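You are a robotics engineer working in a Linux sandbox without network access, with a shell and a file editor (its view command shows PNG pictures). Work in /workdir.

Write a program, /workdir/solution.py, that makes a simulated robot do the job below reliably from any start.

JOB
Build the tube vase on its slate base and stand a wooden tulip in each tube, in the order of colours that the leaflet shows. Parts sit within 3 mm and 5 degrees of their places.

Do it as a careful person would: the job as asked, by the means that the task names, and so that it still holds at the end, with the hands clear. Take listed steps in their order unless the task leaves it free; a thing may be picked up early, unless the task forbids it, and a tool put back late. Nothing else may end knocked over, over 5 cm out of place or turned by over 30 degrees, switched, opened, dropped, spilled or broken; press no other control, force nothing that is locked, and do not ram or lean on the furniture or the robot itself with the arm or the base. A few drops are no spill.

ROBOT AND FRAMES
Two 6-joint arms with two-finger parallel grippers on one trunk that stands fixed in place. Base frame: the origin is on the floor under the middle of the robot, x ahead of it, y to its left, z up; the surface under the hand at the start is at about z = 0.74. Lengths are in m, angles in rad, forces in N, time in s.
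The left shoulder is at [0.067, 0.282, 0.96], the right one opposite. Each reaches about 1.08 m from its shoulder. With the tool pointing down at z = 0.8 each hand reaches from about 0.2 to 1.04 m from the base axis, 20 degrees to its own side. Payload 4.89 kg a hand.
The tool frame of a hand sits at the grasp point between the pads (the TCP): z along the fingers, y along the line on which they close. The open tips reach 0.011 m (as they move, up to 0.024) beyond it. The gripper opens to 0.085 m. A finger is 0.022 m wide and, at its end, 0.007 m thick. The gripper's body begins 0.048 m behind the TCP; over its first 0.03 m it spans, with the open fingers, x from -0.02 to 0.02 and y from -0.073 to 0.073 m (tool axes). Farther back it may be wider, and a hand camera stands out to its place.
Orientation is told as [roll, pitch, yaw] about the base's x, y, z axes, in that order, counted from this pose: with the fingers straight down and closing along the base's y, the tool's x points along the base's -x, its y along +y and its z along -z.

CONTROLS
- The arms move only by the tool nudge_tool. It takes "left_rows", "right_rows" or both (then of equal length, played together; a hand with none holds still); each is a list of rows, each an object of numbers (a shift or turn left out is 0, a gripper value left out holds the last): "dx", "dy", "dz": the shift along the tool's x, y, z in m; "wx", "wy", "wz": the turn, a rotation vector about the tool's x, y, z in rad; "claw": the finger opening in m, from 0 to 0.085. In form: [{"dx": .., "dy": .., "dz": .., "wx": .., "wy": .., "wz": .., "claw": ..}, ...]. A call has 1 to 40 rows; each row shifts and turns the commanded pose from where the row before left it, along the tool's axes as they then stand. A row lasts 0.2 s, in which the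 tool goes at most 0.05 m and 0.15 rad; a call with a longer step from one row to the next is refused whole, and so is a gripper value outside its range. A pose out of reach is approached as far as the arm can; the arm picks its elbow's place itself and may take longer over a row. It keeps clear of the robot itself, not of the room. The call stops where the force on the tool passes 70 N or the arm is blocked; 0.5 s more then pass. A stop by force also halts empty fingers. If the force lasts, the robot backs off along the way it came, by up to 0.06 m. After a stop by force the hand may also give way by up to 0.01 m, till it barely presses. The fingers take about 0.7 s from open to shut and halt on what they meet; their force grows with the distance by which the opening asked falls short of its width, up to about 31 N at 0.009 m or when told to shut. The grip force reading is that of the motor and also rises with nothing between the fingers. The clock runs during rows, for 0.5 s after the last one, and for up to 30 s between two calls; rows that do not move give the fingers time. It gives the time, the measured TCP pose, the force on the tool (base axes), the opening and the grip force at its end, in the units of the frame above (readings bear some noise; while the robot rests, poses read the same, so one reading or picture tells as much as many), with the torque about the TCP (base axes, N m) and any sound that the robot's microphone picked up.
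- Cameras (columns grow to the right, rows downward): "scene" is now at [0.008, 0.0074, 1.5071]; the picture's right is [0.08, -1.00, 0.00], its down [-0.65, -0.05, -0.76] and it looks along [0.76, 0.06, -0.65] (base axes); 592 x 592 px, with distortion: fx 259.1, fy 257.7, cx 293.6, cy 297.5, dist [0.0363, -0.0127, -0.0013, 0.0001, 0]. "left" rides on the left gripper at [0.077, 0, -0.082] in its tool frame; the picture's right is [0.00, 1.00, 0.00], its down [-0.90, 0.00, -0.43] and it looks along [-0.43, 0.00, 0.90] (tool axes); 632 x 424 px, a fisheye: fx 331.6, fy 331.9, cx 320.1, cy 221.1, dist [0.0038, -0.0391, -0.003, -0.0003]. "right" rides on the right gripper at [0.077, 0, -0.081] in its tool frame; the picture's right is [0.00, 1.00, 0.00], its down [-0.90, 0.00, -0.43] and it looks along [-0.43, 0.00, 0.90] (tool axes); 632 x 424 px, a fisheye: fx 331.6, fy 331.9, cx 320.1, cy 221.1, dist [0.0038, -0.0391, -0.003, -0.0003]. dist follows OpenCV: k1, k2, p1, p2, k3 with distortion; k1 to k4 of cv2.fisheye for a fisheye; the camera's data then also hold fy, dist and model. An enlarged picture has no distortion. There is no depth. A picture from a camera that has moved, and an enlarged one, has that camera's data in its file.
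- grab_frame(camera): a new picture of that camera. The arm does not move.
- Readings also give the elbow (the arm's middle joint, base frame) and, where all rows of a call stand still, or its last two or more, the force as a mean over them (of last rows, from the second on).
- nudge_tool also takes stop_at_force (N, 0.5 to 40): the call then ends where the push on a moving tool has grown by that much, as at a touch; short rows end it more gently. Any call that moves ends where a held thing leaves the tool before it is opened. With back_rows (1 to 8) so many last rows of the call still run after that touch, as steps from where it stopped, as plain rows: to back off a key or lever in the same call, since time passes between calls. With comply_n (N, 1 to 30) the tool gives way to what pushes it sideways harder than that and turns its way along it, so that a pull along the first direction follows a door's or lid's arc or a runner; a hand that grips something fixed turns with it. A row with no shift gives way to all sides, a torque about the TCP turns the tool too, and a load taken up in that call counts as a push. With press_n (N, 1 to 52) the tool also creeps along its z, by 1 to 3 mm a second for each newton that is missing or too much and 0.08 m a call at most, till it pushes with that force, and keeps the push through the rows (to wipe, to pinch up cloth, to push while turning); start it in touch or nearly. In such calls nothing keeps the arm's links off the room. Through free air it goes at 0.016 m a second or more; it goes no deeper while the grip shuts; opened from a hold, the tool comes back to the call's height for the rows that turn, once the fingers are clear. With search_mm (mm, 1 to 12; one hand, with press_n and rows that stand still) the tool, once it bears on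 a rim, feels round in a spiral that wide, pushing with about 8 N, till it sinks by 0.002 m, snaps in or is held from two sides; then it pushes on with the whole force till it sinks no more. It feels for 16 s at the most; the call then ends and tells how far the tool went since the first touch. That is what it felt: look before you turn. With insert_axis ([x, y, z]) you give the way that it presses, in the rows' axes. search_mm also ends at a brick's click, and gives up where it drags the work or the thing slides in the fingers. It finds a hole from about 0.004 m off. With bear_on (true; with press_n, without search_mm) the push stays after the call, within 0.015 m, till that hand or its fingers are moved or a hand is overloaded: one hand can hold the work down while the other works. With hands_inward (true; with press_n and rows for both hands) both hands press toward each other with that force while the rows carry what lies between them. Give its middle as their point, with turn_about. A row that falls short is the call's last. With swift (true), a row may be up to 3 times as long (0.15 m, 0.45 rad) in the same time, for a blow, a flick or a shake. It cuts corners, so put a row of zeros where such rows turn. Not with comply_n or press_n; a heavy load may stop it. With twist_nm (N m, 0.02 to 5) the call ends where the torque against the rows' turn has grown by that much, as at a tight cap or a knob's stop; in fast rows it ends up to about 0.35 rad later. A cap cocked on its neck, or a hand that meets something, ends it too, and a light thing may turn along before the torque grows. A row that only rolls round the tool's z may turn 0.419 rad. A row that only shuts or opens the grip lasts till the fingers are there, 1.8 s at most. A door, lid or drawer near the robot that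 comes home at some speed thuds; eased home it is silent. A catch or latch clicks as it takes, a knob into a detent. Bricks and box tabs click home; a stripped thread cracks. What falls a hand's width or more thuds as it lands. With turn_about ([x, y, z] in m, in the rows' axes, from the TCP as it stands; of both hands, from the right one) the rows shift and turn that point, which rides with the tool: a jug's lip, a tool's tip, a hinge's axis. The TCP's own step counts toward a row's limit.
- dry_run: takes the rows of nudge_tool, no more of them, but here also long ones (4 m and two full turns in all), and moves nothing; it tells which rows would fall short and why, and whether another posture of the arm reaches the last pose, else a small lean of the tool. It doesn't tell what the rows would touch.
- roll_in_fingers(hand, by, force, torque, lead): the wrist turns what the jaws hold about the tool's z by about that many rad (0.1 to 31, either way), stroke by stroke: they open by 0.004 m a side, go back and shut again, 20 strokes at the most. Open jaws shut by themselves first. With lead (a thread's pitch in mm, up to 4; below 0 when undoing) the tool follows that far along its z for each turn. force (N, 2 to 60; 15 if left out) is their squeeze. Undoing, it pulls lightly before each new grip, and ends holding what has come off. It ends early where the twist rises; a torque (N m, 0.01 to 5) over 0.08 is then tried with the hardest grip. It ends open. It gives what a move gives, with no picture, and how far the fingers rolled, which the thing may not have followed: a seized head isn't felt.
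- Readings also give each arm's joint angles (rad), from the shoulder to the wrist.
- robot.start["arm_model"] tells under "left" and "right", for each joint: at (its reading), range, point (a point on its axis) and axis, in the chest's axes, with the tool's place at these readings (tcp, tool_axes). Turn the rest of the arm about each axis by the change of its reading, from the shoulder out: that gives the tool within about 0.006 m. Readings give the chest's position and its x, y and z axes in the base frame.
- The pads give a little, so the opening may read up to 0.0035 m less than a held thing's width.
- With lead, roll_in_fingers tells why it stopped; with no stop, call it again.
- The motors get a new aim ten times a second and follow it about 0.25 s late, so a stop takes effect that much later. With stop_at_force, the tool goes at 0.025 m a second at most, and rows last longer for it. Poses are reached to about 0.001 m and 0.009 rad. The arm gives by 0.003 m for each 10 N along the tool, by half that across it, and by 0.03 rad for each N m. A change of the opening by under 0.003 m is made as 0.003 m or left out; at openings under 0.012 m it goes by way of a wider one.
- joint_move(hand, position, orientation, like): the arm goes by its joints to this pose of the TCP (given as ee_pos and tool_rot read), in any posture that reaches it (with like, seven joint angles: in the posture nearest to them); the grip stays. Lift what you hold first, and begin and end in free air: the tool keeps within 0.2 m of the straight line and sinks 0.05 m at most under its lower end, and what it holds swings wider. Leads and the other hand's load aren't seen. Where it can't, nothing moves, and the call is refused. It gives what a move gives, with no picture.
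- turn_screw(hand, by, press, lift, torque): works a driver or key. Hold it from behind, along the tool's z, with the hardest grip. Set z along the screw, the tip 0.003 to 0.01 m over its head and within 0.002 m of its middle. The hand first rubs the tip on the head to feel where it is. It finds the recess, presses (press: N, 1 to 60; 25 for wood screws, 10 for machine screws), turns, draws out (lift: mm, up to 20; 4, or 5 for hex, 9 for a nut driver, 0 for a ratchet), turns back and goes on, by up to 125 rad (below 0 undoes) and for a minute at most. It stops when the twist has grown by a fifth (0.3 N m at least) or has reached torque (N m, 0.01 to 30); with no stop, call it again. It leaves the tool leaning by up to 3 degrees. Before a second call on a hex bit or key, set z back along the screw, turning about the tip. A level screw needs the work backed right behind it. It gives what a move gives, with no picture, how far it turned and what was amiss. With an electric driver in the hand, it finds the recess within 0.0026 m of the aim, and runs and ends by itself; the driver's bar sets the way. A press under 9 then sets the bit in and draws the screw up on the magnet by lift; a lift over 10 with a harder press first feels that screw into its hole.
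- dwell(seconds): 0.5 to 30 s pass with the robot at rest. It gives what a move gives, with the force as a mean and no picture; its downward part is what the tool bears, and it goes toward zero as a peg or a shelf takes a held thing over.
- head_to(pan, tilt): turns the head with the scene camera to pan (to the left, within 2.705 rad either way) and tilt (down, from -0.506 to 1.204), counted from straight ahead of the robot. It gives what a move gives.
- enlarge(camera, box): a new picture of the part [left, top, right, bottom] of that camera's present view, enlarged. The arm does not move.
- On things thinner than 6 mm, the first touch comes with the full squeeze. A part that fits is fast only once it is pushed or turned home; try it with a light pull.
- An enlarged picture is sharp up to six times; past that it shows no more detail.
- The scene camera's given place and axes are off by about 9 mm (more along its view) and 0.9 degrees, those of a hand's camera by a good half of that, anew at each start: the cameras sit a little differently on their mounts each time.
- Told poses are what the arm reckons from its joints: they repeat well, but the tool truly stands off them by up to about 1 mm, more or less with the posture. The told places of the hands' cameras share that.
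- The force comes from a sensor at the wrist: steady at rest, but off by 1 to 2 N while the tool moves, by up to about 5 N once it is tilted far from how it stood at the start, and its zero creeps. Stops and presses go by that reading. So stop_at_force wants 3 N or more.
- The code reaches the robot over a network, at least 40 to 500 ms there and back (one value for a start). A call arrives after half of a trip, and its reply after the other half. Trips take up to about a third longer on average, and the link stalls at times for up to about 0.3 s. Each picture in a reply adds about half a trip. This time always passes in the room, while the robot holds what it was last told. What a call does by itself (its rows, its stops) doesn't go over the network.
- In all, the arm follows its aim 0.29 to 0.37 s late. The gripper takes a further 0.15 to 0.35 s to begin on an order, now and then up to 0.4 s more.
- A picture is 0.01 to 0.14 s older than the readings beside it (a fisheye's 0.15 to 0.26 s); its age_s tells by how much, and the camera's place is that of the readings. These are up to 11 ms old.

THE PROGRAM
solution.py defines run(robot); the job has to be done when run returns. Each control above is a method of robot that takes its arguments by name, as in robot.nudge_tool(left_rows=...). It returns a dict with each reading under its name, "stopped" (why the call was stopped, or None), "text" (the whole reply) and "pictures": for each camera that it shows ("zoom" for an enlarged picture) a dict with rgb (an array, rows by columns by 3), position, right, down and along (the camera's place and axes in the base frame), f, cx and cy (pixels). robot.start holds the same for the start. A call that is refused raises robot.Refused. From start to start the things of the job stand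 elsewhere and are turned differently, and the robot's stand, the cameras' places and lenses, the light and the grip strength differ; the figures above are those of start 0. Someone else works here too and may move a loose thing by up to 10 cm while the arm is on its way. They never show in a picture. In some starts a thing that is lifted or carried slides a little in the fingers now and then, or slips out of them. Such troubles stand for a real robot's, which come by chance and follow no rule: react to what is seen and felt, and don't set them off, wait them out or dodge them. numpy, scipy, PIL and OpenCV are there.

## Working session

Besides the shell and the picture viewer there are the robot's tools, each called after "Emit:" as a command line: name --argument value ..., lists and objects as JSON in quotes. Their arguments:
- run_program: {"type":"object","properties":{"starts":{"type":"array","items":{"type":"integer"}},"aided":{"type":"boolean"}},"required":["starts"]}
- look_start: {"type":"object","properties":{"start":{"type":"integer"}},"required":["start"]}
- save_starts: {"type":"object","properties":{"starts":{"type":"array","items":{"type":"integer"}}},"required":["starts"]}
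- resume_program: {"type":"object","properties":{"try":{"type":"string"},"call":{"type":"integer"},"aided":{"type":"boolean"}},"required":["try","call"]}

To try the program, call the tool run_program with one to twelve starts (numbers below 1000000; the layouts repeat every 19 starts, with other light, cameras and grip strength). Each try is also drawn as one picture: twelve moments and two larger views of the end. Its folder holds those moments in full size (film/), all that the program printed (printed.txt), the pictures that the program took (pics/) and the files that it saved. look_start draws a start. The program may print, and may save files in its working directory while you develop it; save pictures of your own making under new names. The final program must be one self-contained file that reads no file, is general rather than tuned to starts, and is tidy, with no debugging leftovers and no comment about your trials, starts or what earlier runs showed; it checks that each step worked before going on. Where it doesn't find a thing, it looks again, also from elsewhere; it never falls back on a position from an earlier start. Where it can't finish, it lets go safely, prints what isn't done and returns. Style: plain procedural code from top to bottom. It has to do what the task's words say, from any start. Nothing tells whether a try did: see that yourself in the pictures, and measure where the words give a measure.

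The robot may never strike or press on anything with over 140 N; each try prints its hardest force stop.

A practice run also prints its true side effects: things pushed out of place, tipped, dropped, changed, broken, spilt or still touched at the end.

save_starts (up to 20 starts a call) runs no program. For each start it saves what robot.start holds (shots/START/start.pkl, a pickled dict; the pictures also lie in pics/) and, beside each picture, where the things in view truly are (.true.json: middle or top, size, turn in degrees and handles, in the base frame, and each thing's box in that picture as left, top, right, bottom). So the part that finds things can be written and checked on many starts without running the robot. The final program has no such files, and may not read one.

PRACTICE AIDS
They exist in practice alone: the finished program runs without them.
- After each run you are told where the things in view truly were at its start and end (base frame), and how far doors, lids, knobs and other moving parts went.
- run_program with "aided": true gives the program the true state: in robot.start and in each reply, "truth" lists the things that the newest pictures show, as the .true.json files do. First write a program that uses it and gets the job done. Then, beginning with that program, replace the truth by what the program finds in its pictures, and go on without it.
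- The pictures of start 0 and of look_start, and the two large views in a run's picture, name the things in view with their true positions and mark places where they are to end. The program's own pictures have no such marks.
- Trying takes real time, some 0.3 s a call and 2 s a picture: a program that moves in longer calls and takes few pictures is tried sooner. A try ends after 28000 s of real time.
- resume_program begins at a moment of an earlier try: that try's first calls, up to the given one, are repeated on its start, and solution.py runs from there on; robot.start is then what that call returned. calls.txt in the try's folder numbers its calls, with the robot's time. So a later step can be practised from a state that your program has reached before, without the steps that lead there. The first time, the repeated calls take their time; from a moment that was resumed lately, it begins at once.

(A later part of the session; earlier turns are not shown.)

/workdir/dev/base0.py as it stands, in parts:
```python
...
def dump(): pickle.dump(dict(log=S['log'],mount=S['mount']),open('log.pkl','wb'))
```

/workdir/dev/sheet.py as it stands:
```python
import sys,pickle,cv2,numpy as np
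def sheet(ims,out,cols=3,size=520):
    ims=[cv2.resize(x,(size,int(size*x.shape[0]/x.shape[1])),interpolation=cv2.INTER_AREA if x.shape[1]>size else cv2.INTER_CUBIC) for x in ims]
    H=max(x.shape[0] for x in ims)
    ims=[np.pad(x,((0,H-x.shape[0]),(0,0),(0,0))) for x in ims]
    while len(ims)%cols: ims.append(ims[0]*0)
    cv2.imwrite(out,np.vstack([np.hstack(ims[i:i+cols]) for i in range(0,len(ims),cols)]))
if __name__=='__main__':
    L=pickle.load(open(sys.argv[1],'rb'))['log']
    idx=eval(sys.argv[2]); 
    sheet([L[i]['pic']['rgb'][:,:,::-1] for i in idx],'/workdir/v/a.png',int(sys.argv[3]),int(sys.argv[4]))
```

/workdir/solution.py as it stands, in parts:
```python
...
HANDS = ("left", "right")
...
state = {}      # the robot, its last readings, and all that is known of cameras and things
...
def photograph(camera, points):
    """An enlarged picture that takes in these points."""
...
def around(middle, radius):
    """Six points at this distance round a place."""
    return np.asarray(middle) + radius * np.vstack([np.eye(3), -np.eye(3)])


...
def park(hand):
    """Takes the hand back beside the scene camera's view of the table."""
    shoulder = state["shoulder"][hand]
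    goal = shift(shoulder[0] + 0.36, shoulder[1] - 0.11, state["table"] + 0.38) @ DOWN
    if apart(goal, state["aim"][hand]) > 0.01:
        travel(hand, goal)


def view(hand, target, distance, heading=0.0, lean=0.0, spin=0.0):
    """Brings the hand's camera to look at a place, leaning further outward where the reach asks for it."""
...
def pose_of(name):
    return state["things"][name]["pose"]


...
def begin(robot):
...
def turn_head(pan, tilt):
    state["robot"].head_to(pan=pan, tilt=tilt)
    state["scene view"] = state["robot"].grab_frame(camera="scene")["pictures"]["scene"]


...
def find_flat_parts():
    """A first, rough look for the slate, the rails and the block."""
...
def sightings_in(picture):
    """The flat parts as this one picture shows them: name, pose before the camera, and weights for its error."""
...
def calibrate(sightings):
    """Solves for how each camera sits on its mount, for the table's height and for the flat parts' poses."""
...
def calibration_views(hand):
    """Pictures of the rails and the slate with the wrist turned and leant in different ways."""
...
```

```bash
cd /workdir; cat src/40_motion.py
```

```text
# ---------------------------------------------------------------------------------------------
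# The arms: reach and clearance
# ---------------------------------------------------------------------------------------------

UPPER_ARM, FOREARM, WRIST_OFFSET, WRIST_LINK, TOOL_LENGTH = 0.425, 0.392, 0.1333, 0.1, 0.242
MAX_SPAN = 0.807        # from the shoulder to the forearm's end, with the elbow still a little bent


def tool_pose(hand):
    pose = shift(*state["readings"][hand + "_ee_pos"])
    pose[:3, :3] = Rotation.from_euler("xyz", state["readings"][hand + "_tool_rot"]).as_matrix()
    return pose @ DOWN


def finger_gap(hand):
    return state["readings"][hand + "_finger_gap"]


def finger_reach(gap):
    """How far the tips stand out beyond the tool's point; they swing forward as they close."""
    return np.sqrt(0.0575 ** 2 - (gap / 2 - 0.0057) ** 2) - 0.033


def gripper_balls(gap):
    """The gripper and its camera as balls (x, y, z, radius) in the tool's frame, with some room added."""
    half, tips = gap / 2, finger_reach(gap)
    balls = [(0, 0, z, 0.048) for z in (-0.105, -0.14, -0.175, -0.21)] + [(0.083, 0, -0.093, 0.033), (0.055, 0, -0.11, 0.024)]
    for x, y in itertools.product((-1, 1), repeat=2):
        balls += [(x * 0.007, y * (half + 0.004), tips - z, 0.0048) for z in (0.004, 0.012, 0.02, 0.028, 0.035)]
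        balls += [(x * 0.005, y * (half + 0.011), tips - 0.04, 0.014), (x * 0.005, y * (half + 0.021), tips - 0.054, 0.015),
                  (x * 0.008, y * (half / 2 + 0.008), -0.06, 0.016), (x * 0.005, y * (0.05 + half / 4), -0.066, 0.019),
                  (x * 0.005, y * (0.046 + half / 4), -0.088, 0.021)]
    return np.array(balls)


def part_balls(kind):
    """A part's bulk as balls in its own frame."""
    balls = []
    for *middle, a, b, c, rounding in SHAPES[kind]["boxes"]:
        half = np.array([a + rounding, b + rounding, c])
        radius = half.min()
        axes = [np.linspace(radius - h, h - radius, 1 + int(np.ceil((h - radius) / 0.011 - 1e-6))) for h in half]
        balls += [(*(np.array(middle) + at), radius + 0.001) for at in itertools.product(*axes)]
    return np.array(balls)


def arm_balls(hand, poses):
    """For each tool pose, the arm as balls, and the strain of that posture: 0 is easy, 1 is at a limit."""
    shoulder, fingers = state["shoulder"][hand], poses[:, :3, 2]
    wrist = poses[:, :3, 3] - TOOL_LENGTH * fingers
    x, y, _ = (wrist - shoulder).T
    pan = np.arctan2(y, x) + SIDE[hand] * np.arcsin(np.minimum(1, WRIST_OFFSET / np.hypot(x, y)))
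    across = np.c_[-np.sin(pan), np.cos(pan), np.zeros(len(pan))]
    link = unit(np.cross(fingers, across))
    bend = wrist - WRIST_LINK * link
    end = bend + SIDE[hand] * WRIST_OFFSET * across
    span = np.linalg.norm(end - shoulder, axis=1, keepdims=True)
    toward = (end - shoulder) / span
    part = np.minimum((span ** 2 + UPPER_ARM ** 2 - FOREARM ** 2) / (2 * span), UPPER_ARM)
    elbow = shoulder + part * toward + np.sqrt(UPPER_ARM ** 2 - part ** 2) * np.cross(toward, across)
    roll = np.arccos(np.clip(-(poses[:, :3, 0] * link).sum(axis=1), -1, 1))
    strain = np.max([(span[:, 0] - 0.76) / (MAX_SPAN - 0.76), (0.36 - span[:, 0]) / 0.08, (roll - 2.0) / 0.7,
                     (np.abs((fingers * across).sum(axis=1)) - 0.7) / 0.2, (-link[:, 2] - 0.6) / 0.25, np.zeros(len(pan))], axis=0)
    centres = [wrist, wrist - 0.015 * fingers, (wrist + bend) / 2, bend - 0.015 * link, (bend + end) / 2, end + SIDE[hand] * 0.008 * across]
    centres += [end + k * (elbow - end) for k in (0.15, 0.3, 0.45, 0.6, 0.8, 1.0)]
    return np.concatenate([np.stack(centres, axis=1), np.full((len(pan), len(centres), 1), 0.062)], axis=2), strain


def obstacles(hand, ignore=()):
    """All that this arm has to keep clear of, as boxes."""
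    table = state["table"] + (0.0 if state["surveyed"] else 0.16)
    boxes = [(shift(1.1, -0.5, table - 0.2), np.array([0.65, 1.5, 0.2]), 0),
             (shift(0.5, state["left bound"] + 0.2, 1.0), np.array([1.5, 0.2, 1.0]), 0)]
    for x, top in state["back bounds"]:
        boxes.append((shift(x + 0.2, -0.2, state["table"] + top[0]), np.array([0.2, 1.0, top[1]]), 0))
    for name, thing in state["things"].items():
        if name not in ignore and thing["pose"] is not None:
            boxes += placed_boxes(thing["kind"], thing["pose"])
    other = tool_pose(OTHER[hand])
    boxes += [(other @ shift(0.015, 0, -0.1), np.array([0.115, 0.1, 0.15]), 0)]
    boxes += [(shift(*ball[:3]), np.array([0, 0, 0.08]), 0.085) for ball in arm_balls(OTHER[hand], other[None])[0][0]]
    return boxes


def crowding(hand, poses, balls, boxes, room=0.015):
    """A cost for passing through these tool poses: infinite if one is out of reach or touches something."""
    poses = np.asarray(poses)
    arm, strain = arm_balls(hand, poses)
    if strain.max() > 1:
        return np.inf
    carried = balls[:, :3] @ poses[:, :3, :3].transpose(0, 2, 1) + poses[:, None, :3, 3]
    centres = np.concatenate([carried, arm[..., :3]], axis=1)
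    radii = np.r_[balls[:, 3], arm[0, :, 3]]
    cost = strain.max() ** 2
    for pose, half, rounding in boxes:
        outside = np.maximum(np.abs((centres - pose[:3, 3]) @ pose[:3, :3]) - half, 0)
        level = np.maximum(np.hypot(outside[..., 0], outside[..., 1]) - rounding, 0)
        gaps = (np.hypot(level, outside[..., 2]) - radii).min(axis=1)
        if gaps.min() < 0:
            return np.inf
        tight = np.maximum(0, 1 - gaps / room) ** 2
        cost += (tight.max() + tight.mean()) / 2
    return cost


# ---------------------------------------------------------------------------------------------
# The arms: moves
# ---------------------------------------------------------------------------------------------

def lean_and_spin(pose):
    fingers = pose[:3, 2]
    lean = unit(np.array([fingers[1], -fingers[0], 0.0])) * np.arccos(np.clip(-fingers[2], -1, 1))
    return lean, yaw_of(turn(*-lean) @ pose @ DOWN)


def between(start, goal, shares):
    """Poses along the straight way; the spin never goes round by the back, where the wrist has its stop."""
    shares = np.asarray(shares, float)[:, None]
    (lean_0, spin_0), (lean_1, spin_1) = lean_and_spin(start), lean_and_spin(goal)
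    leans = Rotation.from_rotvec(lean_0 + shares * (lean_1 - lean_0))
    spins = Rotation.from_rotvec((spin_0 + shares * (spin_1 - spin_0)) * np.array([0, 0, 1]))
    poses = np.tile(np.eye(4), (len(shares), 1, 1))
    poses[:, :3, :3] = (leans * spins).as_matrix() @ DOWN[:3, :3]
    poses[:, :3, 3] = start[:3, 3] + shares * (goal[:3, 3] - start[:3, 3])
    return poses


def angle_between(start, goal):
    (lean_0, spin_0), (lean_1, spin_1) = lean_and_spin(start), lean_and_spin(goal)
    lean, spin = np.linalg.norm(lean_1 - lean_0), abs(spin_1 - spin_0)
    return np.sqrt(lean ** 2 + spin ** 2 + 1.5 * lean * spin)


def way_through(stops, spacing=0.015):
    """Closely spaced poses on the way through these stops."""
    counts = [2 + int(max(apart(a, b), 0.15 * angle_between(a, b)) / spacing) for a, b in zip(stops, stops[1:])]
    return np.concatenate([between(a, b, np.linspace(0, 1, n)) for a, b, n in zip(stops, stops[1:], counts)])


def play(hand, poses, rest=1, gap=None, **options):
    """Sends the tool through these poses, a row for each. Gives True if no stop ended the move."""
    rows = []
    for before, after in zip([state["aim"][hand], *poses], poses):
        rows.append(dict(zip(("dx", "dy", "dz", "wx", "wy", "wz"), map(float, twist_of(inverse(before) @ after)))))
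    rows += [{"dx": 0.0} for _ in range(rest)]
    if gap is not None:
        rows[0]["claw"] = float(gap)
    for first in range(0, len(rows), 40):
        state["readings"] = state["robot"].nudge_tool(**{hand + "_rows": rows[first:first + 40]}, **options)
        if len(poses):
            state["aim"][hand] = poses[min(first + 40, len(poses)) - 1]
        miss = twist_of(inverse(state["aim"][hand]) @ tool_pose(hand))
        astray = np.linalg.norm(miss[:3]) > 0.004 or np.linalg.norm(miss[3:]) > 0.03
        if state["readings"]["stopped"] or (astray and first + 40 >= len(rows)):
            state["aim"][hand] = tool_pose(hand)
            return False
    return True


def move(hand, stops, gap=None, pace=1.0):
    """Moves through free air by straight lines, easing in and out of each stop."""
    poses = []
    for start, goal in zip([state["aim"][hand], *stops], stops):
        count = 1 + int(1.6 * max(apart(start, goal) / 0.048, angle_between(start, goal) / 0.14) / pace)
        times = np.arange(1, count + 1) / count
        poses += list(between(start, goal, times - 0.6 * np.sin(2 * np.pi * times) / (2 * np.pi)))
    if not play(hand, poses, gap=gap):
        raise Trouble(f"the {hand} hand did not get where it was sent: {state['readings']['stopped'] or 'it fell short'}")


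def settle(hand, goal):
    """Moves a short way, and works off what the readings show to be left."""
    move(hand, [goal])
    for _ in range(3):
        miss = twist_of(inverse(goal) @ tool_pose(hand))
        if np.linalg.norm(miss[:3]) < 0.0004 and np.linalg.norm(miss[3:]) < 0.003:
            return
        state["aim"][hand] = tool_pose(hand)
        move(hand, [goal])


def feel(hand, goal, row_length, force):
    """Creeps toward the goal. Gives True if it got there without being pushed back by this force."""
    start = state["aim"][hand]
    count = 1 + int(apart(start, goal) / row_length)
    return play(hand, list(between(start, goal, np.arange(1, count + 1) / count)), rest=0, stop_at_force=force)


def set_fingers(hand, gap):
    play(hand, [], rest=3, gap=gap)


def carried_balls(hand, gap=None):
    """The gripper's balls together with those of what it holds."""
    balls = gripper_balls(max(finger_gap(hand), gap or 0.0))
    if state["held"][hand]:
        name, hold = state["held"][hand]
        load = part_balls(state["things"][name]["kind"])
        balls = np.vstack([balls, np.c_[apply(hold, load[:, :3]), load[:, 3]]])
    return balls


def route(hand, goal, gap=None):
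    """The stops of the best free way to the goal: straight, or up, over and down. None if there is none."""
    start, balls, boxes = state["aim"][hand], carried_balls(hand, gap), obstacles(hand)
    ways = [[goal]]
    top = max(start[2, 3], goal[2, 3])
    for rise, pull_start, pull_goal in itertools.product((0.0, 0.04, 0.09, 0.15, 0.21), (0.0, 0.06, 0.14), (0.0, 0.06, 0.14)):
        vias = []
        for pose, pull in ((start, pull_start), (goal, pull_goal)):
            inward = pull * unit(state["shoulder"][hand][:2] - pose[:2, 3])
            vias.append(shift(*inward, top + rise - pose[2, 3]) @ pose)
        ways.append([via for via, end in zip(vias, (start, goal)) if apart(via, end) > 0.001] + [goal])
    best, least = None, np.inf
    lengths = [sum(apart(a, b) + 0.03 for a, b in zip([start, *way], way)) for way in ways]
    for index in np.argsort(lengths):
        if 2 * lengths[index] >= least:
            break
        poses = way_through([start, *ways[index]], 0.02)
        away = np.linalg.norm(poses[:, :3, 3] - start[:3, 3], axis=1) > 0.012
        away[-1] = True
        cost = 2 * lengths[index] + crowding(hand, poses[away], balls, boxes, room=0.03)
        if cost < least:
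            best, least = ways[index], cost
    return best


def travel(hand, goal, gap=None):
    stops = route(hand, goal, gap)
    if stops is None:
        raise Trouble(f"the {hand} hand has no free way to {np.round(goal[:3, 3], 3)}")
    move(hand, stops, gap, 0.8 if state["held"][hand] else 1.0)


def park(hand):
    """Takes the hand back beside the scene camera's view of the table."""
    shoulder = state["shoulder"][hand]
    goal = shift(shoulder[0] + 0.36, shoulder[1] - 0.11, state["table"] + 0.38) @ DOWN
    if apart(goal, state["aim"][hand]) > 0.01:
        travel(hand, goal)


def view(hand, target, distance, heading=0.0, lean=0.0, spin=0.0):
    """Brings the hand's camera to look at a place, leaning further outward where the reach asks for it."""
    outward = unit(np.asarray(target[:2]) - state["shoulder"][hand][:2])
    for extra, farther in itertools.product((0.0, 0.15, 0.3, 0.45, 0.6, 0.8), (0.0, 0.05)):
        x, y = lean * np.array([np.cos(heading), np.sin(heading)]) + extra * outward
        pose = leaning(np.arctan2(y, x), np.hypot(x, y), spin)
        eye = state["mount"][hand][:3, 3] + (distance + farther) * unit(np.array([-0.2, 0.0, 1.0]))
        pose[:3, 3] = target - pose[:3, :3] @ eye
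        if crowding(hand, [pose], gripper_balls(0.085), obstacles(hand)) < 0.9:
            stops = route(hand, pose, 0.085)
            if stops is not None:
                move(hand, stops, 0.085)
                return True
    return False
```

```bash
cd /workdir; cat src/50_survey.py; cat dev/m3.py dev/rec.py dev/load.py dev/show.py
```

```text
# ---------------------------------------------------------------------------------------------
# Finding the flat parts and calibrating the cameras on them
# ---------------------------------------------------------------------------------------------

FLAT = ("wide rail", "narrow rail", "slate", "block")
ON_TABLE = np.array([0.02, 0.02, 0.0003, 0.001, 0.001, 0.1])


def pose_of(name):
    return state["things"][name]["pose"]


def note(name, kind, pose):
    state["things"][name] = {"kind": kind, "pose": pose}


def boxes_of(names):
    return [box for name in names if pose_of(name) is not None
            for box in placed_boxes(state["things"][name]["kind"], pose_of(name))]


def all_but(*names):
    """The boxes of all other things that one cannot see through."""
    return boxes_of(name for name, thing in state["things"].items()
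                    if name not in names and not SHAPES[thing["kind"]].get("clear"))


def begin(robot):
    start = robot.start
    state.clear()
    state.update({"robot": robot, "readings": start, "table": 0.74, "things": {}, "surveyed": False,
                  "held": {hand: None for hand in HANDS}, "back bounds": [],
                  "correction": {camera: np.eye(4) for camera in ("scene", *HANDS)}})
    state["aim"] = {hand: tool_pose(hand) for hand in HANDS}
    state["mount"] = {hand: inverse(tool_pose(hand)) @ told_pose(start["pictures"][hand]) for hand in HANDS}
    state["shoulder"] = {hand: np.add(start["chest position"], start["arm_model"][hand]["point"][0]) for hand in HANDS}
    arm = arm_balls("left", tool_pose("left")[None])[0][0]
    state["left bound"] = max(state["shoulder"]["left"][1] + 0.13, (arm[:, 1] + arm[:, 3]).max() + 0.01)


def turn_head(pan, tilt):
    state["robot"].head_to(pan=pan, tilt=tilt)
    state["scene view"] = state["robot"].grab_frame(camera="scene")["pictures"]["scene"]


def find_flat(picture, kind, middle, radius):
    """The pose of a flat part in this picture, or None."""
    others = boxes_of(name for name in FLAT if name != kind and name in state["things"])
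    pose, score = scan(picture, kind, middle, radius, others)
    pose, share, _ = refine([picture], kind, pose, pose, np.array([0.01, 0.01, 0.01, 0.01, 0.01, 0.1]), others)
    return pose if score > 0.22 and share > 0.35 else None


def find_flat_parts():
    """A first, rough look for the slate, the rails and the block."""
    middle = np.array([0.75, -0.05, state["table"]])
    for attempt, (aside, width) in enumerate(((0.0, 0.45), (-0.15, 0.4), (0.15, 0.4), (-0.1, 0.0), (0.1, 0.0))):
        place = middle + (0, aside, 0)
        if width:
            picture = photograph("scene", around(place, width) * (1, 1, 0) + (0, 0, place[2]))
        elif view("right", place, 0.45, lean=0.3):
            picture = photograph("right", around(place, 0.35))
        for kind in FLAT:
            if kind not in state["things"]:
                pose = find_flat(picture, kind, place, 0.42)
                if pose is not None:
                    note(kind, kind, pose)
        if all(kind in state["things"] for kind in FLAT):
            return
    raise Trouble("not found: " + ", ".join(kind for kind in FLAT if kind not in state["things"]))


def sightings_in(picture):
    """The flat parts as this one picture shows them: name, pose before the camera, and weights for its error."""
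    found = []
    for name in FLAT:
        guess, cover = pose_of(name), all_but(name)
        if in_view(picture, to_pixels(picture, corners_of(name, guess))).mean() < 0.7:
            continue
        pose = search([picture], name, guess, guess, (0.036, 0.036, 0, 0, 0, 0.05), 0.002, cover)
        pose, share, information = refine([picture], name, pose, pose, np.array([0.02, 0.02, 0.02, 0.03, 0.03, 0.1]), cover)
        if share > 0.4:
            error = inverse(information + np.eye(6)) + np.diag([0.0004] * 3 + [0.0015] * 3) ** 2
            found.append((picture, name, inverse(camera_pose(picture)) @ pose, np.linalg.cholesky(inverse(error)).T))
    return found


def calibrate(sightings):
    """Solves for how each camera sits on its mount, for the table's height and for the flat parts' poses."""
    cameras = list(state["correction"])

    def unpack(values):
        corrections = {camera: step_of(values[6 * i:6 * i + 6]) for i, camera in enumerate(cameras)}
        poses = {name: shift(x, y, values[18]) @ turn(z=yaw) for name, (x, y, yaw) in zip(FLAT, values[19:].reshape(-1, 3))}
        return corrections, poses

    def misfits(values):
        corrections, poses = unpack(values)
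        errors = [weights @ twist_of(inverse(picture["told"] @ corrections[picture["camera"]] @ seen) @ poses[name])
                  for picture, name, seen, weights in sightings]
        usual = np.r_[[0.015] * 3, [0.025] * 3, ([0.008] * 3 + [0.015] * 3) * 2]
        return np.r_[np.ravel(errors), values[:18] / usual, (values[18] - 0.74) / 0.002]

    values = np.concatenate([twist_of(state["correction"][camera]) for camera in cameras] + [[state["table"]]]
                            + [[*pose_of(name)[:2, 3], yaw_of(pose_of(name))] for name in FLAT])
    for loss in ("soft_l1", "cauchy"):
        values = least_squares(misfits, values, loss=loss, f_scale=2.0, x_scale=0.001).x
    state["correction"], poses = unpack(values)
    state["table"] = values[18]
    for name in FLAT:
        note(name, name, poses[name])
    return np.abs(misfits(values)[:6 * len(sightings)]).reshape(-1, 6).max(axis=1) < 6


def calibration_views(hand):
    """Pictures of the rails and the slate with the wrist turned and leant in different ways."""
    sightings, inward = [], -SIDE[hand] * np.pi / 2
    for distance, heading, lean, spin in ((0.34, 0.0, 0.1, 0.0), (0.3, 0.0, 0.0, inward), (0.36, inward, 0.5, inward),
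                                          (0.3, 0.0, 0.65, 0.0), (0.36, inward, 0.45, -inward), (0.3, 0.0, 0.0, -inward)):
        middle = np.mean([pose_of(name)[:3, 3] for name in ("slate", "narrow rail", "narrow rail", "wide rail")], axis=0)
        if view(hand, middle, distance, heading, lean, spin):
            points = np.vstack([corners_of(name, pose_of(name), 0.015) for name in FLAT[:3]])
            sightings += sightings_in(photograph(hand, points))
    return sightings


def run(robot):
    begin(robot)
    for hand in HANDS: park(hand)
    turn_head(0.0,0.65)
    find_flat_parts()
    for n in FLAT: print(n,pose_of(n)[:3,3].round(4),np.degrees(yaw_of(pose_of(n))).round(2))
    s=pose_of('slate')[:3,3]; b=pose_of('block')[:3,3]
    scene=[photograph('scene',around(s+(-0.03,0.12,0.05),0.38)),photograph('scene',around(b+(0.03,0.08,0.05),0.38))]
    sight=sum((sightings_in(p) for p in scene),[])
    photograph('scene',around(s+(0.19,0.2,0.12),0.27))
    photograph('scene',around(s+(0.17,0.05,0.05),0.12))
    sight+=calibration_views('left')
    if view('left',s+(-0.05,0.3,0.03),0.33,-1.57*-1,0.2,0): photograph('left',around(s+(-0.05,0.3,0.03),0.22))
    park('left')
    sight+=calibration_views('right')
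    pics=[]
    for at,h,l,sp in (((0.0,0.05),0,0.6,0),((0.05,0.1),0.9,0.65,0.9),((0.05,0.05),-0.7,0.65,-0.7)):
        T=b+(*at,0.06)
        if view('right',T,0.42,h,l,sp): pics.append(photograph('right',around(T,0.3)))
    sight+=sum((sightings_in(p) for p in pics),[])
    ok=calibrate(sight)
    print(len(sight),ok.astype(int),[s[0]['camera'][0]+s[1][0] for s in sight])
    for c,v in state['correction'].items(): print(c,(twist_of(v)*1e3).round(1))
    for n in FLAT: print(n,pose_of(n)[:3,3].round(4),np.degrees(yaw_of(pose_of(n))).round(2))
    pickle.dump({k:state[k] for k in('correction','things','table','mount')},open('state.pkl','wb'))


# ---- development recorder ----
import pickle, time, traceback
_inner_run = run
class _Recorder:
    def __init__(self, robot):
        self._r = robot; self.start = robot.start; self.Refused = robot.Refused
        self.log = [('start', None, self._slim(robot.start))]
    def _slim(self, r):
        r = dict(r)
        r['pictures'] = {k: {a: (cv2.imencode('.png', b, [16, 1])[1] if a == 'rgb' else b) for a, b in v.items()} for k, v in r.get('pictures', {}).items()}
        return r
    def __getattr__(self, name):
        def call(**kw):
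            r = getattr(self._r, name)(**kw)
            self.log.append((name, kw, self._slim(r)))
            n = len(self.log) - 1
            if r.get('truth'): state['truth'] = r['truth']
            extra = [l for l in r['text'].split('\n') if name in ('nudge_tool', 'dwell') and not l.startswith(('time_s', 'left_', 'right_', 'chest', 'head pan', 'stops so', 'left joints', 'right joints'))]
            if extra: print('   #%d t=%.0f' % (n, r.get('time_s', 0)), ' | '.join(extra)[:300])
            state['call'] = n
            return r
        return call
def run(robot):
    rec = _Recorder(robot)
    try:
        _inner_run(rec)
    except Exception:
        print('CRASH'); print(traceback.format_exc())
    print('cpu', round(time.process_time(), 1))
    pickle.dump(rec.log, open('rec.pkl', 'wb'))
import glob,os,sys,pickle,json,cv2,numpy as np
def source(): return ''.join(open(f).read() for f in sorted(glob.glob('/workdir/src/*.py')))
def module():
    import types
    open('/tmp/sol_src.py','w').write(source())
    m=types.ModuleType('sol'); exec(compile(source(),'/tmp/sol_src.py','exec'),m.__dict__); return m
def prep(m,pic,cam,cover=None):
    pic.update(camera=cam,told=m.told_pose(pic),cover=cover or [])
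    pic['image']=cv2.GaussianBlur(pic['rgb'].astype(np.float32),(0,0),0.7); return pic
def draw(m,pic,items,scale=1,cover=()):
    im=cv2.resize(pic['rgb'][:,:,::-1].copy(),None,fx=scale,fy=scale,interpolation=cv2.INTER_CUBIC)
    for kind,pose in items:
        P,_=m.visible_edges(pic,kind,pose,cover)
        for u,v in (m.to_pixels(pic,P)+0.5)*scale-0.5: cv2.circle(im,(int(u*16),int(v*16)),10,(255,0,255),-1,cv2.LINE_AA,4)
    return im
def fat(r):
    r=dict(r); r['pictures']={k:{a:(cv2.imdecode(b,1) if a=='rgb' else b) for a,b in v.items()} for k,v in r.get('pictures',{}).items()}; return r
class End(BaseException): pass
class Replay:
    class Refused(Exception): pass
    def __init__(s,run,stop=None):
        s.log=pickle.load(open(f'/workdir/runs/{run}/rec.pkl','rb')); s.start=fat(s.log[0][2]); s.i=0; s.stop=stop
    def __getattr__(s,name):
        def call(**kw):
            s.i+=1
            if s.i>=len(s.log) or s.log[s.i][0]!=name or (s.stop and s.i>=s.stop): raise End(f'call {s.i}: {name}')
            return fat(s.log[s.i][2])
        return call
def pictures(m,run):
    """all enlarged pictures of a run, prepared as photograph() does, with the call number"""
    rp=Replay(run); m.begin(rp); out=[]
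    for i,(name,kw,r) in enumerate(rp.log):
        if 'left_ee_pos' in r: m.state['readings']=r
        if name=='enlarge':
            p=prep(m,fat(r)['pictures']['zoom'],kw['camera'],m.covering_boxes()); p['call']=i; p['truth']=r.get('truth')
            if kw['camera']!='scene': p['tool']=p['told']@m.inverse(m.state['mount'][kw['camera']]); p['gap']=m.finger_gap(kw['camera'])
            out.append(p)
    return out
from load import *
from sheet import sheet
m=module(); P=pictures(m,sys.argv[1]); calls=eval(sys.argv[2])
if not calls: print([(p['call'],p['camera'][0],int(p['f'])) for p in P]); sys.exit()
ims=[]
for p in P:
    if p['call'] in calls:
        im=p['rgb'][:,:,::-1].copy(); cv2.putText(im,str(p['call']),(5,25),0,0.8,(0,255,255),2); ims.append(im)
sheet(ims,'../v/a.png',int(sys.argv[3]),int(sys.argv[4]))
```

View /workdir/start0/pics/000_scene.png

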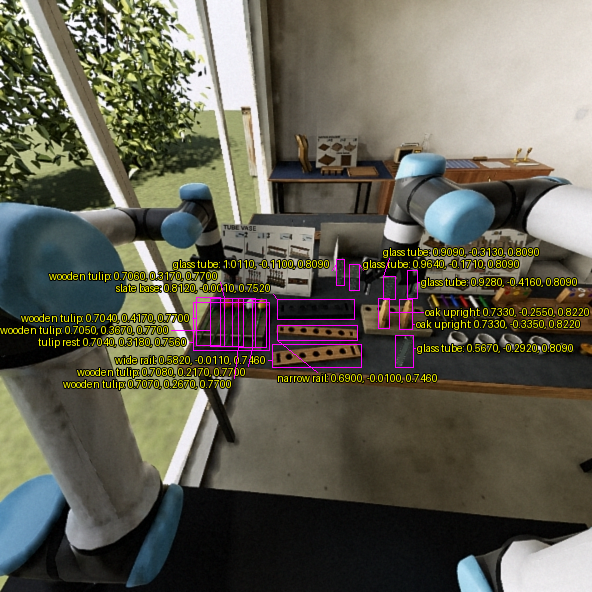

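```bash
cd /workdir/dev; python show.py 005_start0 "[]"; cat ../shots/0/pics/*scene*.true.json | head -c 5000; ls ../shots/0 ../shots/0/pics
```

```text
[(5, 's', 698), (6, 's', 820), (7, 's', 828), (8, 's', 1294), (9, 's', 3011), (11, 'l', 395), (13, 'l', 343), (15, 'l', 311), (17, 'l', 178), (19, 'l', 448), (21, 'l', 348), (23, 'l', 362), (26, 'r', 394), (28, 'r', 348), (30, 'r', 346), (32, 'r', 180), (34, 'r', 443), (36, 'r', 341), (38, 'r', 334), (40, 'r', 300), (42, 'r', 299)]
{"time_s": 0.0, "things": [{"name": "slate base", "centre": [0.812, -0.001, 0.752], "size": [0.312, 0.09, 0.024], "yaw": -85.0, "tilt": 0, "foot_top_z": [0.74, 0.764], "box": [277, 299, 354, 319]}, {"name": "oak upright", "centre": [0.733, -0.255, 0.822], "size": [0.012, 0.058, 0.127], "yaw": -90.0, "tilt": 0, "foot_top_z": [0.759, 0.886], "box": [378, 298, 389, 328]}, {"name": "oak upright", "centre": [0.733, -0.335, 0.822], "size": [0.012, 0.058, 0.127], "yaw": -90.0, "tilt": 0, "foot_top_z": [0.759, 0.886], "box": [399, 299, 412, 329]}, {"name": "wide rail", "centre": [0.582, -0.011, 0.746], "size": [0.308, 0.056, 0.012], "yaw": -79.0, "tilt": 0, "foot_top_z": [0.74, 0.752], "box": [272, 344, 361, 367]}, {"name": "narrow rail", "centre": [0.69, -0.01, 0.746], "size": [0.308, 0.042, 0.012], "yaw": -91.0, "tilt": 0, "foot_top_z": [0.74, 0.752], "box": [277, 325, 357, 340]}, {"name": "glass tube", "centre": [0.928, -0.416, 0.809], "size": [0.024, 0.024, 0.138], "yaw": 147.0, "tilt": 0, "foot_top_z": [0.74, 0.878], "box": [407, 270, 417, 298]}, {"name": "wooden tulip", "centre": [0.706, 0.317, 0.77], "size": [0.034, 0.033, 0.249], "yaw": -89.0, "tilt": 90, "foot_top_z": [0.75, 0.789], "box": [224, 298, 243, 346]}, {"name": "glass tube", "centre": [0.567, -0.292, 0.809], "size": [0.024, 0.024,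 0.138], "yaw": -15.0, "tilt": 0, "foot_top_z": [0.74, 0.878], "box": [395, 335, 413, 367]}, {"name": "wooden tulip", "centre": [0.708, 0.217, 0.77], "size": [0.034, 0.033, 0.249], "yaw": -89.0, "tilt": 90, "foot_top_z": [0.75, 0.789], "box": [252, 299, 266, 347]}, {"name": "glass tube", "centre": [0.964, -0.171, 0.809], "size": [0.024, 0.024, 0.138], "yaw": 4.0, "tilt": 0, "foot_top_z": [0.74, 0.878], "box": [349, 264, 359, 290]}, {"name": "wooden tulip", "centre": [0.704, 0.417, 0.77], "size": [0.034, 0.033, 0.249], "yaw": -89.0, "tilt": 90, "foot_top_z": [0.75, 0.789], "box": [196, 297, 220, 345]}, {"name": "glass tube", "centre": [1.011, -0.11, 0.809], "size": [0.024, 0.024, 0.138], "yaw": 21.0, "tilt": 0, "foot_top_z": [0.74, 0.878], "box": [336, 259, 344, 285]}, {"name": "wooden tulip", "centre": [0.707, 0.267, 0.77], "size": [0.034, 0.033, 0.249], "yaw": -89.0, "tilt": 90, "foot_top_z": [0.75, 0.789], "box": [238, 298, 255, 347]}, {"name": "glass tube", "centre": [0.909, -0.313, 0.809], "size": [0.024, 0.024, 0.138], "yaw": 136.0, "tilt": 0, "foot_top_z": [0.74, 0.878], "box": [383, 276, 395, 299]}, {"name": "wooden tulip", "centre": [0.705, 0.367, 0.77], "size": [0.034, 0.033, 0.249], "yaw": -89.0, "tilt": 90, "foot_top_z": [0.75, 0.789], "box": [210, 298, 232, 346]}, {"name": "tulip rest", "centre": [0.704, 0.318, 0.756], "size": [0.254, 0.224, 0.032], "yaw": -89.0, "tilt": 0, "foot_top_z": [0.74, 0.772], "box": [193, 302, 269, 350]}]}../shots/0:
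pics
start.pkl

../shots/0/pics:
000_left.json
000_left.png
000_left.true.json
000_right.json
000_right.png
000_right.true.json
000_scene.json
000_scene.png
000_scene.true.json
```

```bash
cd /workdir/dev; python show.py 005_start0 "[5,6,7,8,9,23]" 3 592; cat sheet.py
```

```text
import sys,pickle,cv2,numpy as np
def sheet(ims,out,cols=3,size=520):
    ims=[cv2.resize(x,(size,int(size*x.shape[0]/x.shape[1])),interpolation=cv2.INTER_AREA if x.shape[1]>size else cv2.INTER_CUBIC) for x in ims]
    H=max(x.shape[0] for x in ims)
    ims=[np.pad(x,((0,H-x.shape[0]),(0,0),(0,0))) for x in ims]
    while len(ims)%cols: ims.append(ims[0]*0)
    cv2.imwrite(out,np.vstack([np.hstack(ims[i:i+cols]) for i in range(0,len(ims),cols)]))
if __name__=='__main__':
    L=pickle.load(open(sys.argv[1],'rb'))['log']
    idx=eval(sys.argv[2]); 
    sheet([L[i]['pic']['rgb'][:,:,::-1] for i in idx],'/workdir/v/a.png',int(sys.argv[3]),int(sys.argv[4]))
```

View /workdir/v/a.png

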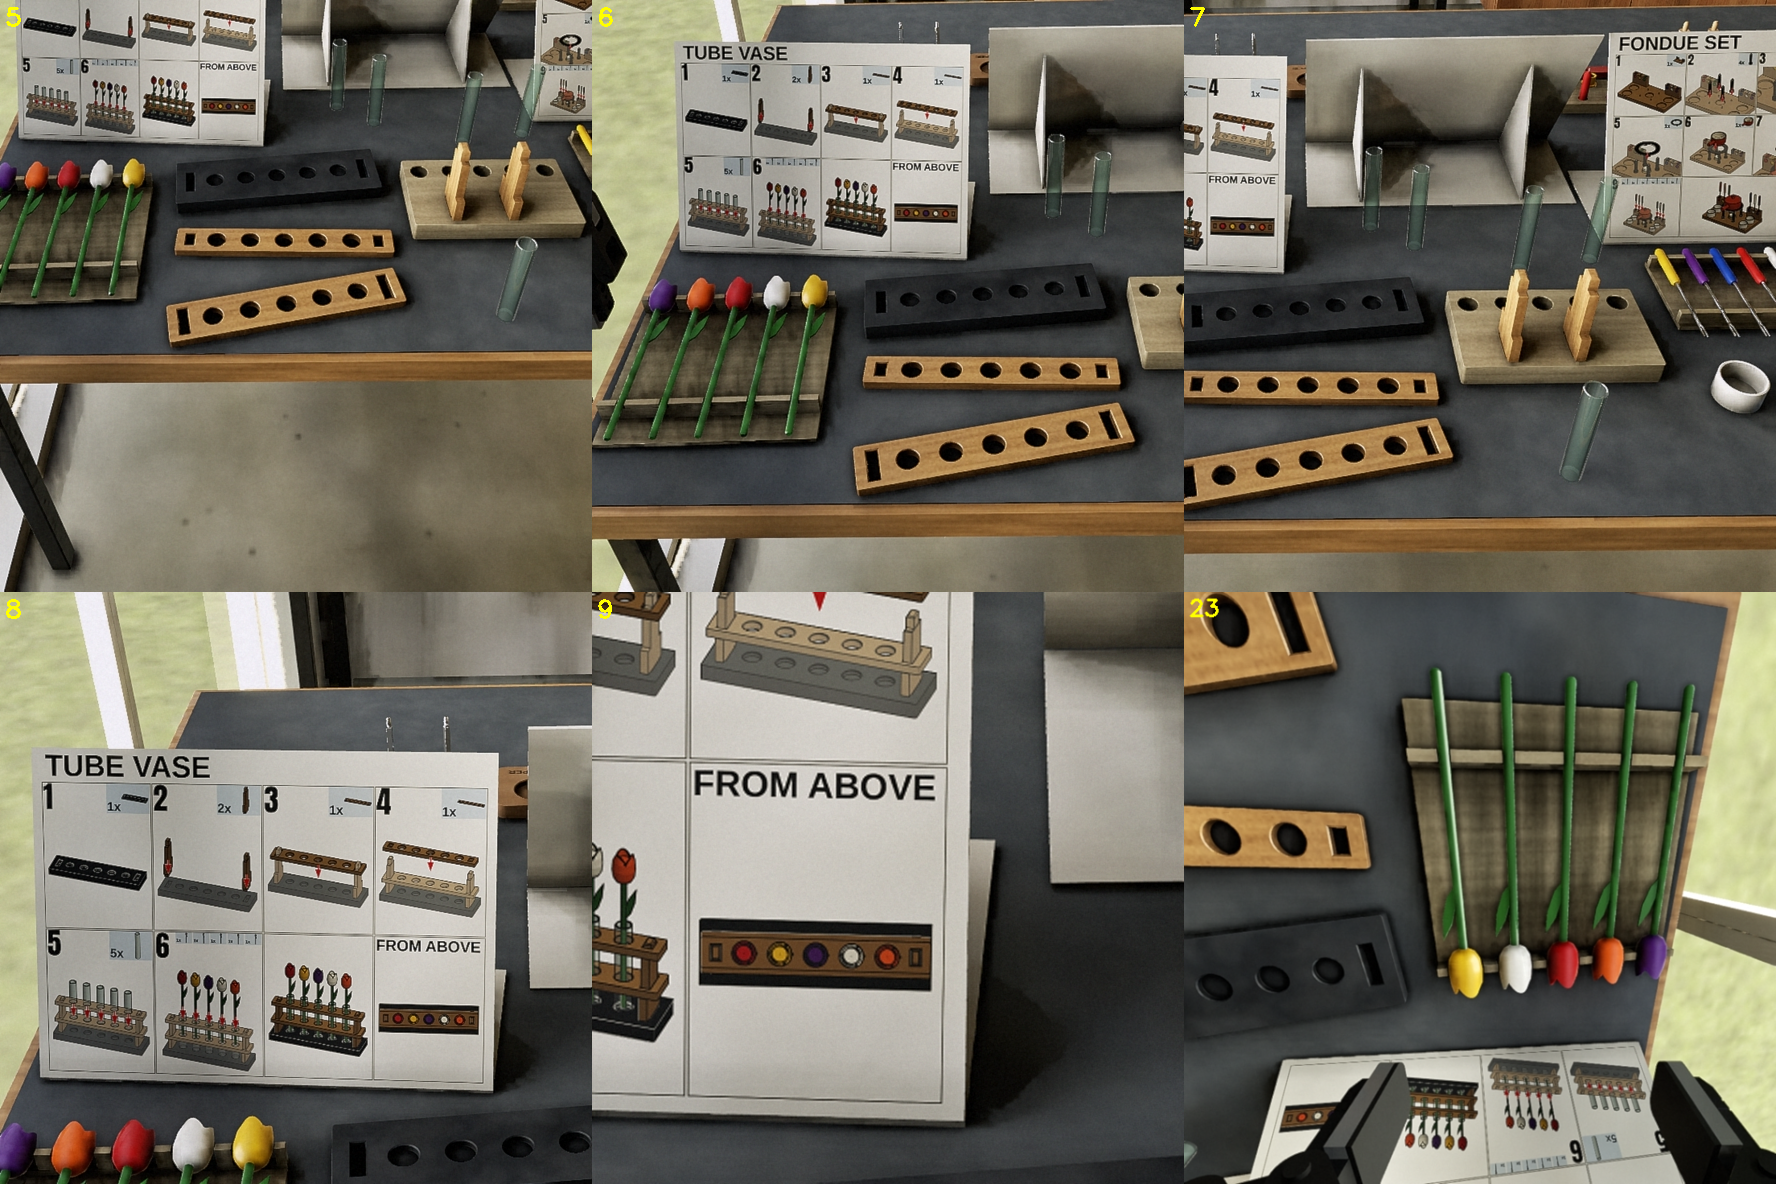

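```bash
cd /workdir; cat > dev/m4.py <<'EOF'


def run(robot):
    begin(robot)
    for hand in HANDS: park(hand)
    turn_head(0.0,0.65)
    find_flat_parts()
    s=pose_of('slate')[:3,3]; b=pose_of('block')[:3,3]
    def patch(m,a,c,h): return np.array([m+(x,y,z) for x in(-a,a) for y in(-c,c) for z in (0,h)])
    scene=[photograph('scene',patch(s+(-0.1,0,0),0.2,0.2,0.03)),photograph('scene',patch(b+(0.02,0.08,0),0.26,0.28,0.14))]
    sight=sum((sightings_in(p) for p in scene),[])
    photograph('scene',patch(s+(0.19,0.2,0),0.1,0.28,0.28))
    photograph('scene',patch(s+(0.17,0.05,0.02),0.03,0.09,0.07))
    photograph('scene',patch(s+(-0.1,0.32,0.02),0.19,0.19,0.03))
    sight+=calibration_views('left')
    park('left')
    sight+=calibration_views('right')
    pics=[]
    for at,d,h,l,sp in (((0.17,0.12),0.5,0,0.6,0),((0.17,-0.05),0.5,0.0,0.6,0.0),((-0.12,0.05),0.45,0.0,0.3,0.0),((0.1,0.05),0.55,0.9,0.7,0.9)):
        T=b+(*at,0.06)
        if view('right',T,d,h,l,sp): pics.append(photograph('right',around(T,0.22)))
    sight+=sum((sightings_in(p) for p in pics),[])
    ok=calibrate(sight)
    pickle.dump({k:state[k] for k in('correction','things','table','mount')},open('state.pkl','wb'))
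EOF
cat src/*.py dev/m4.py dev/rec.py > solution.py
```

```text
(no output)
```

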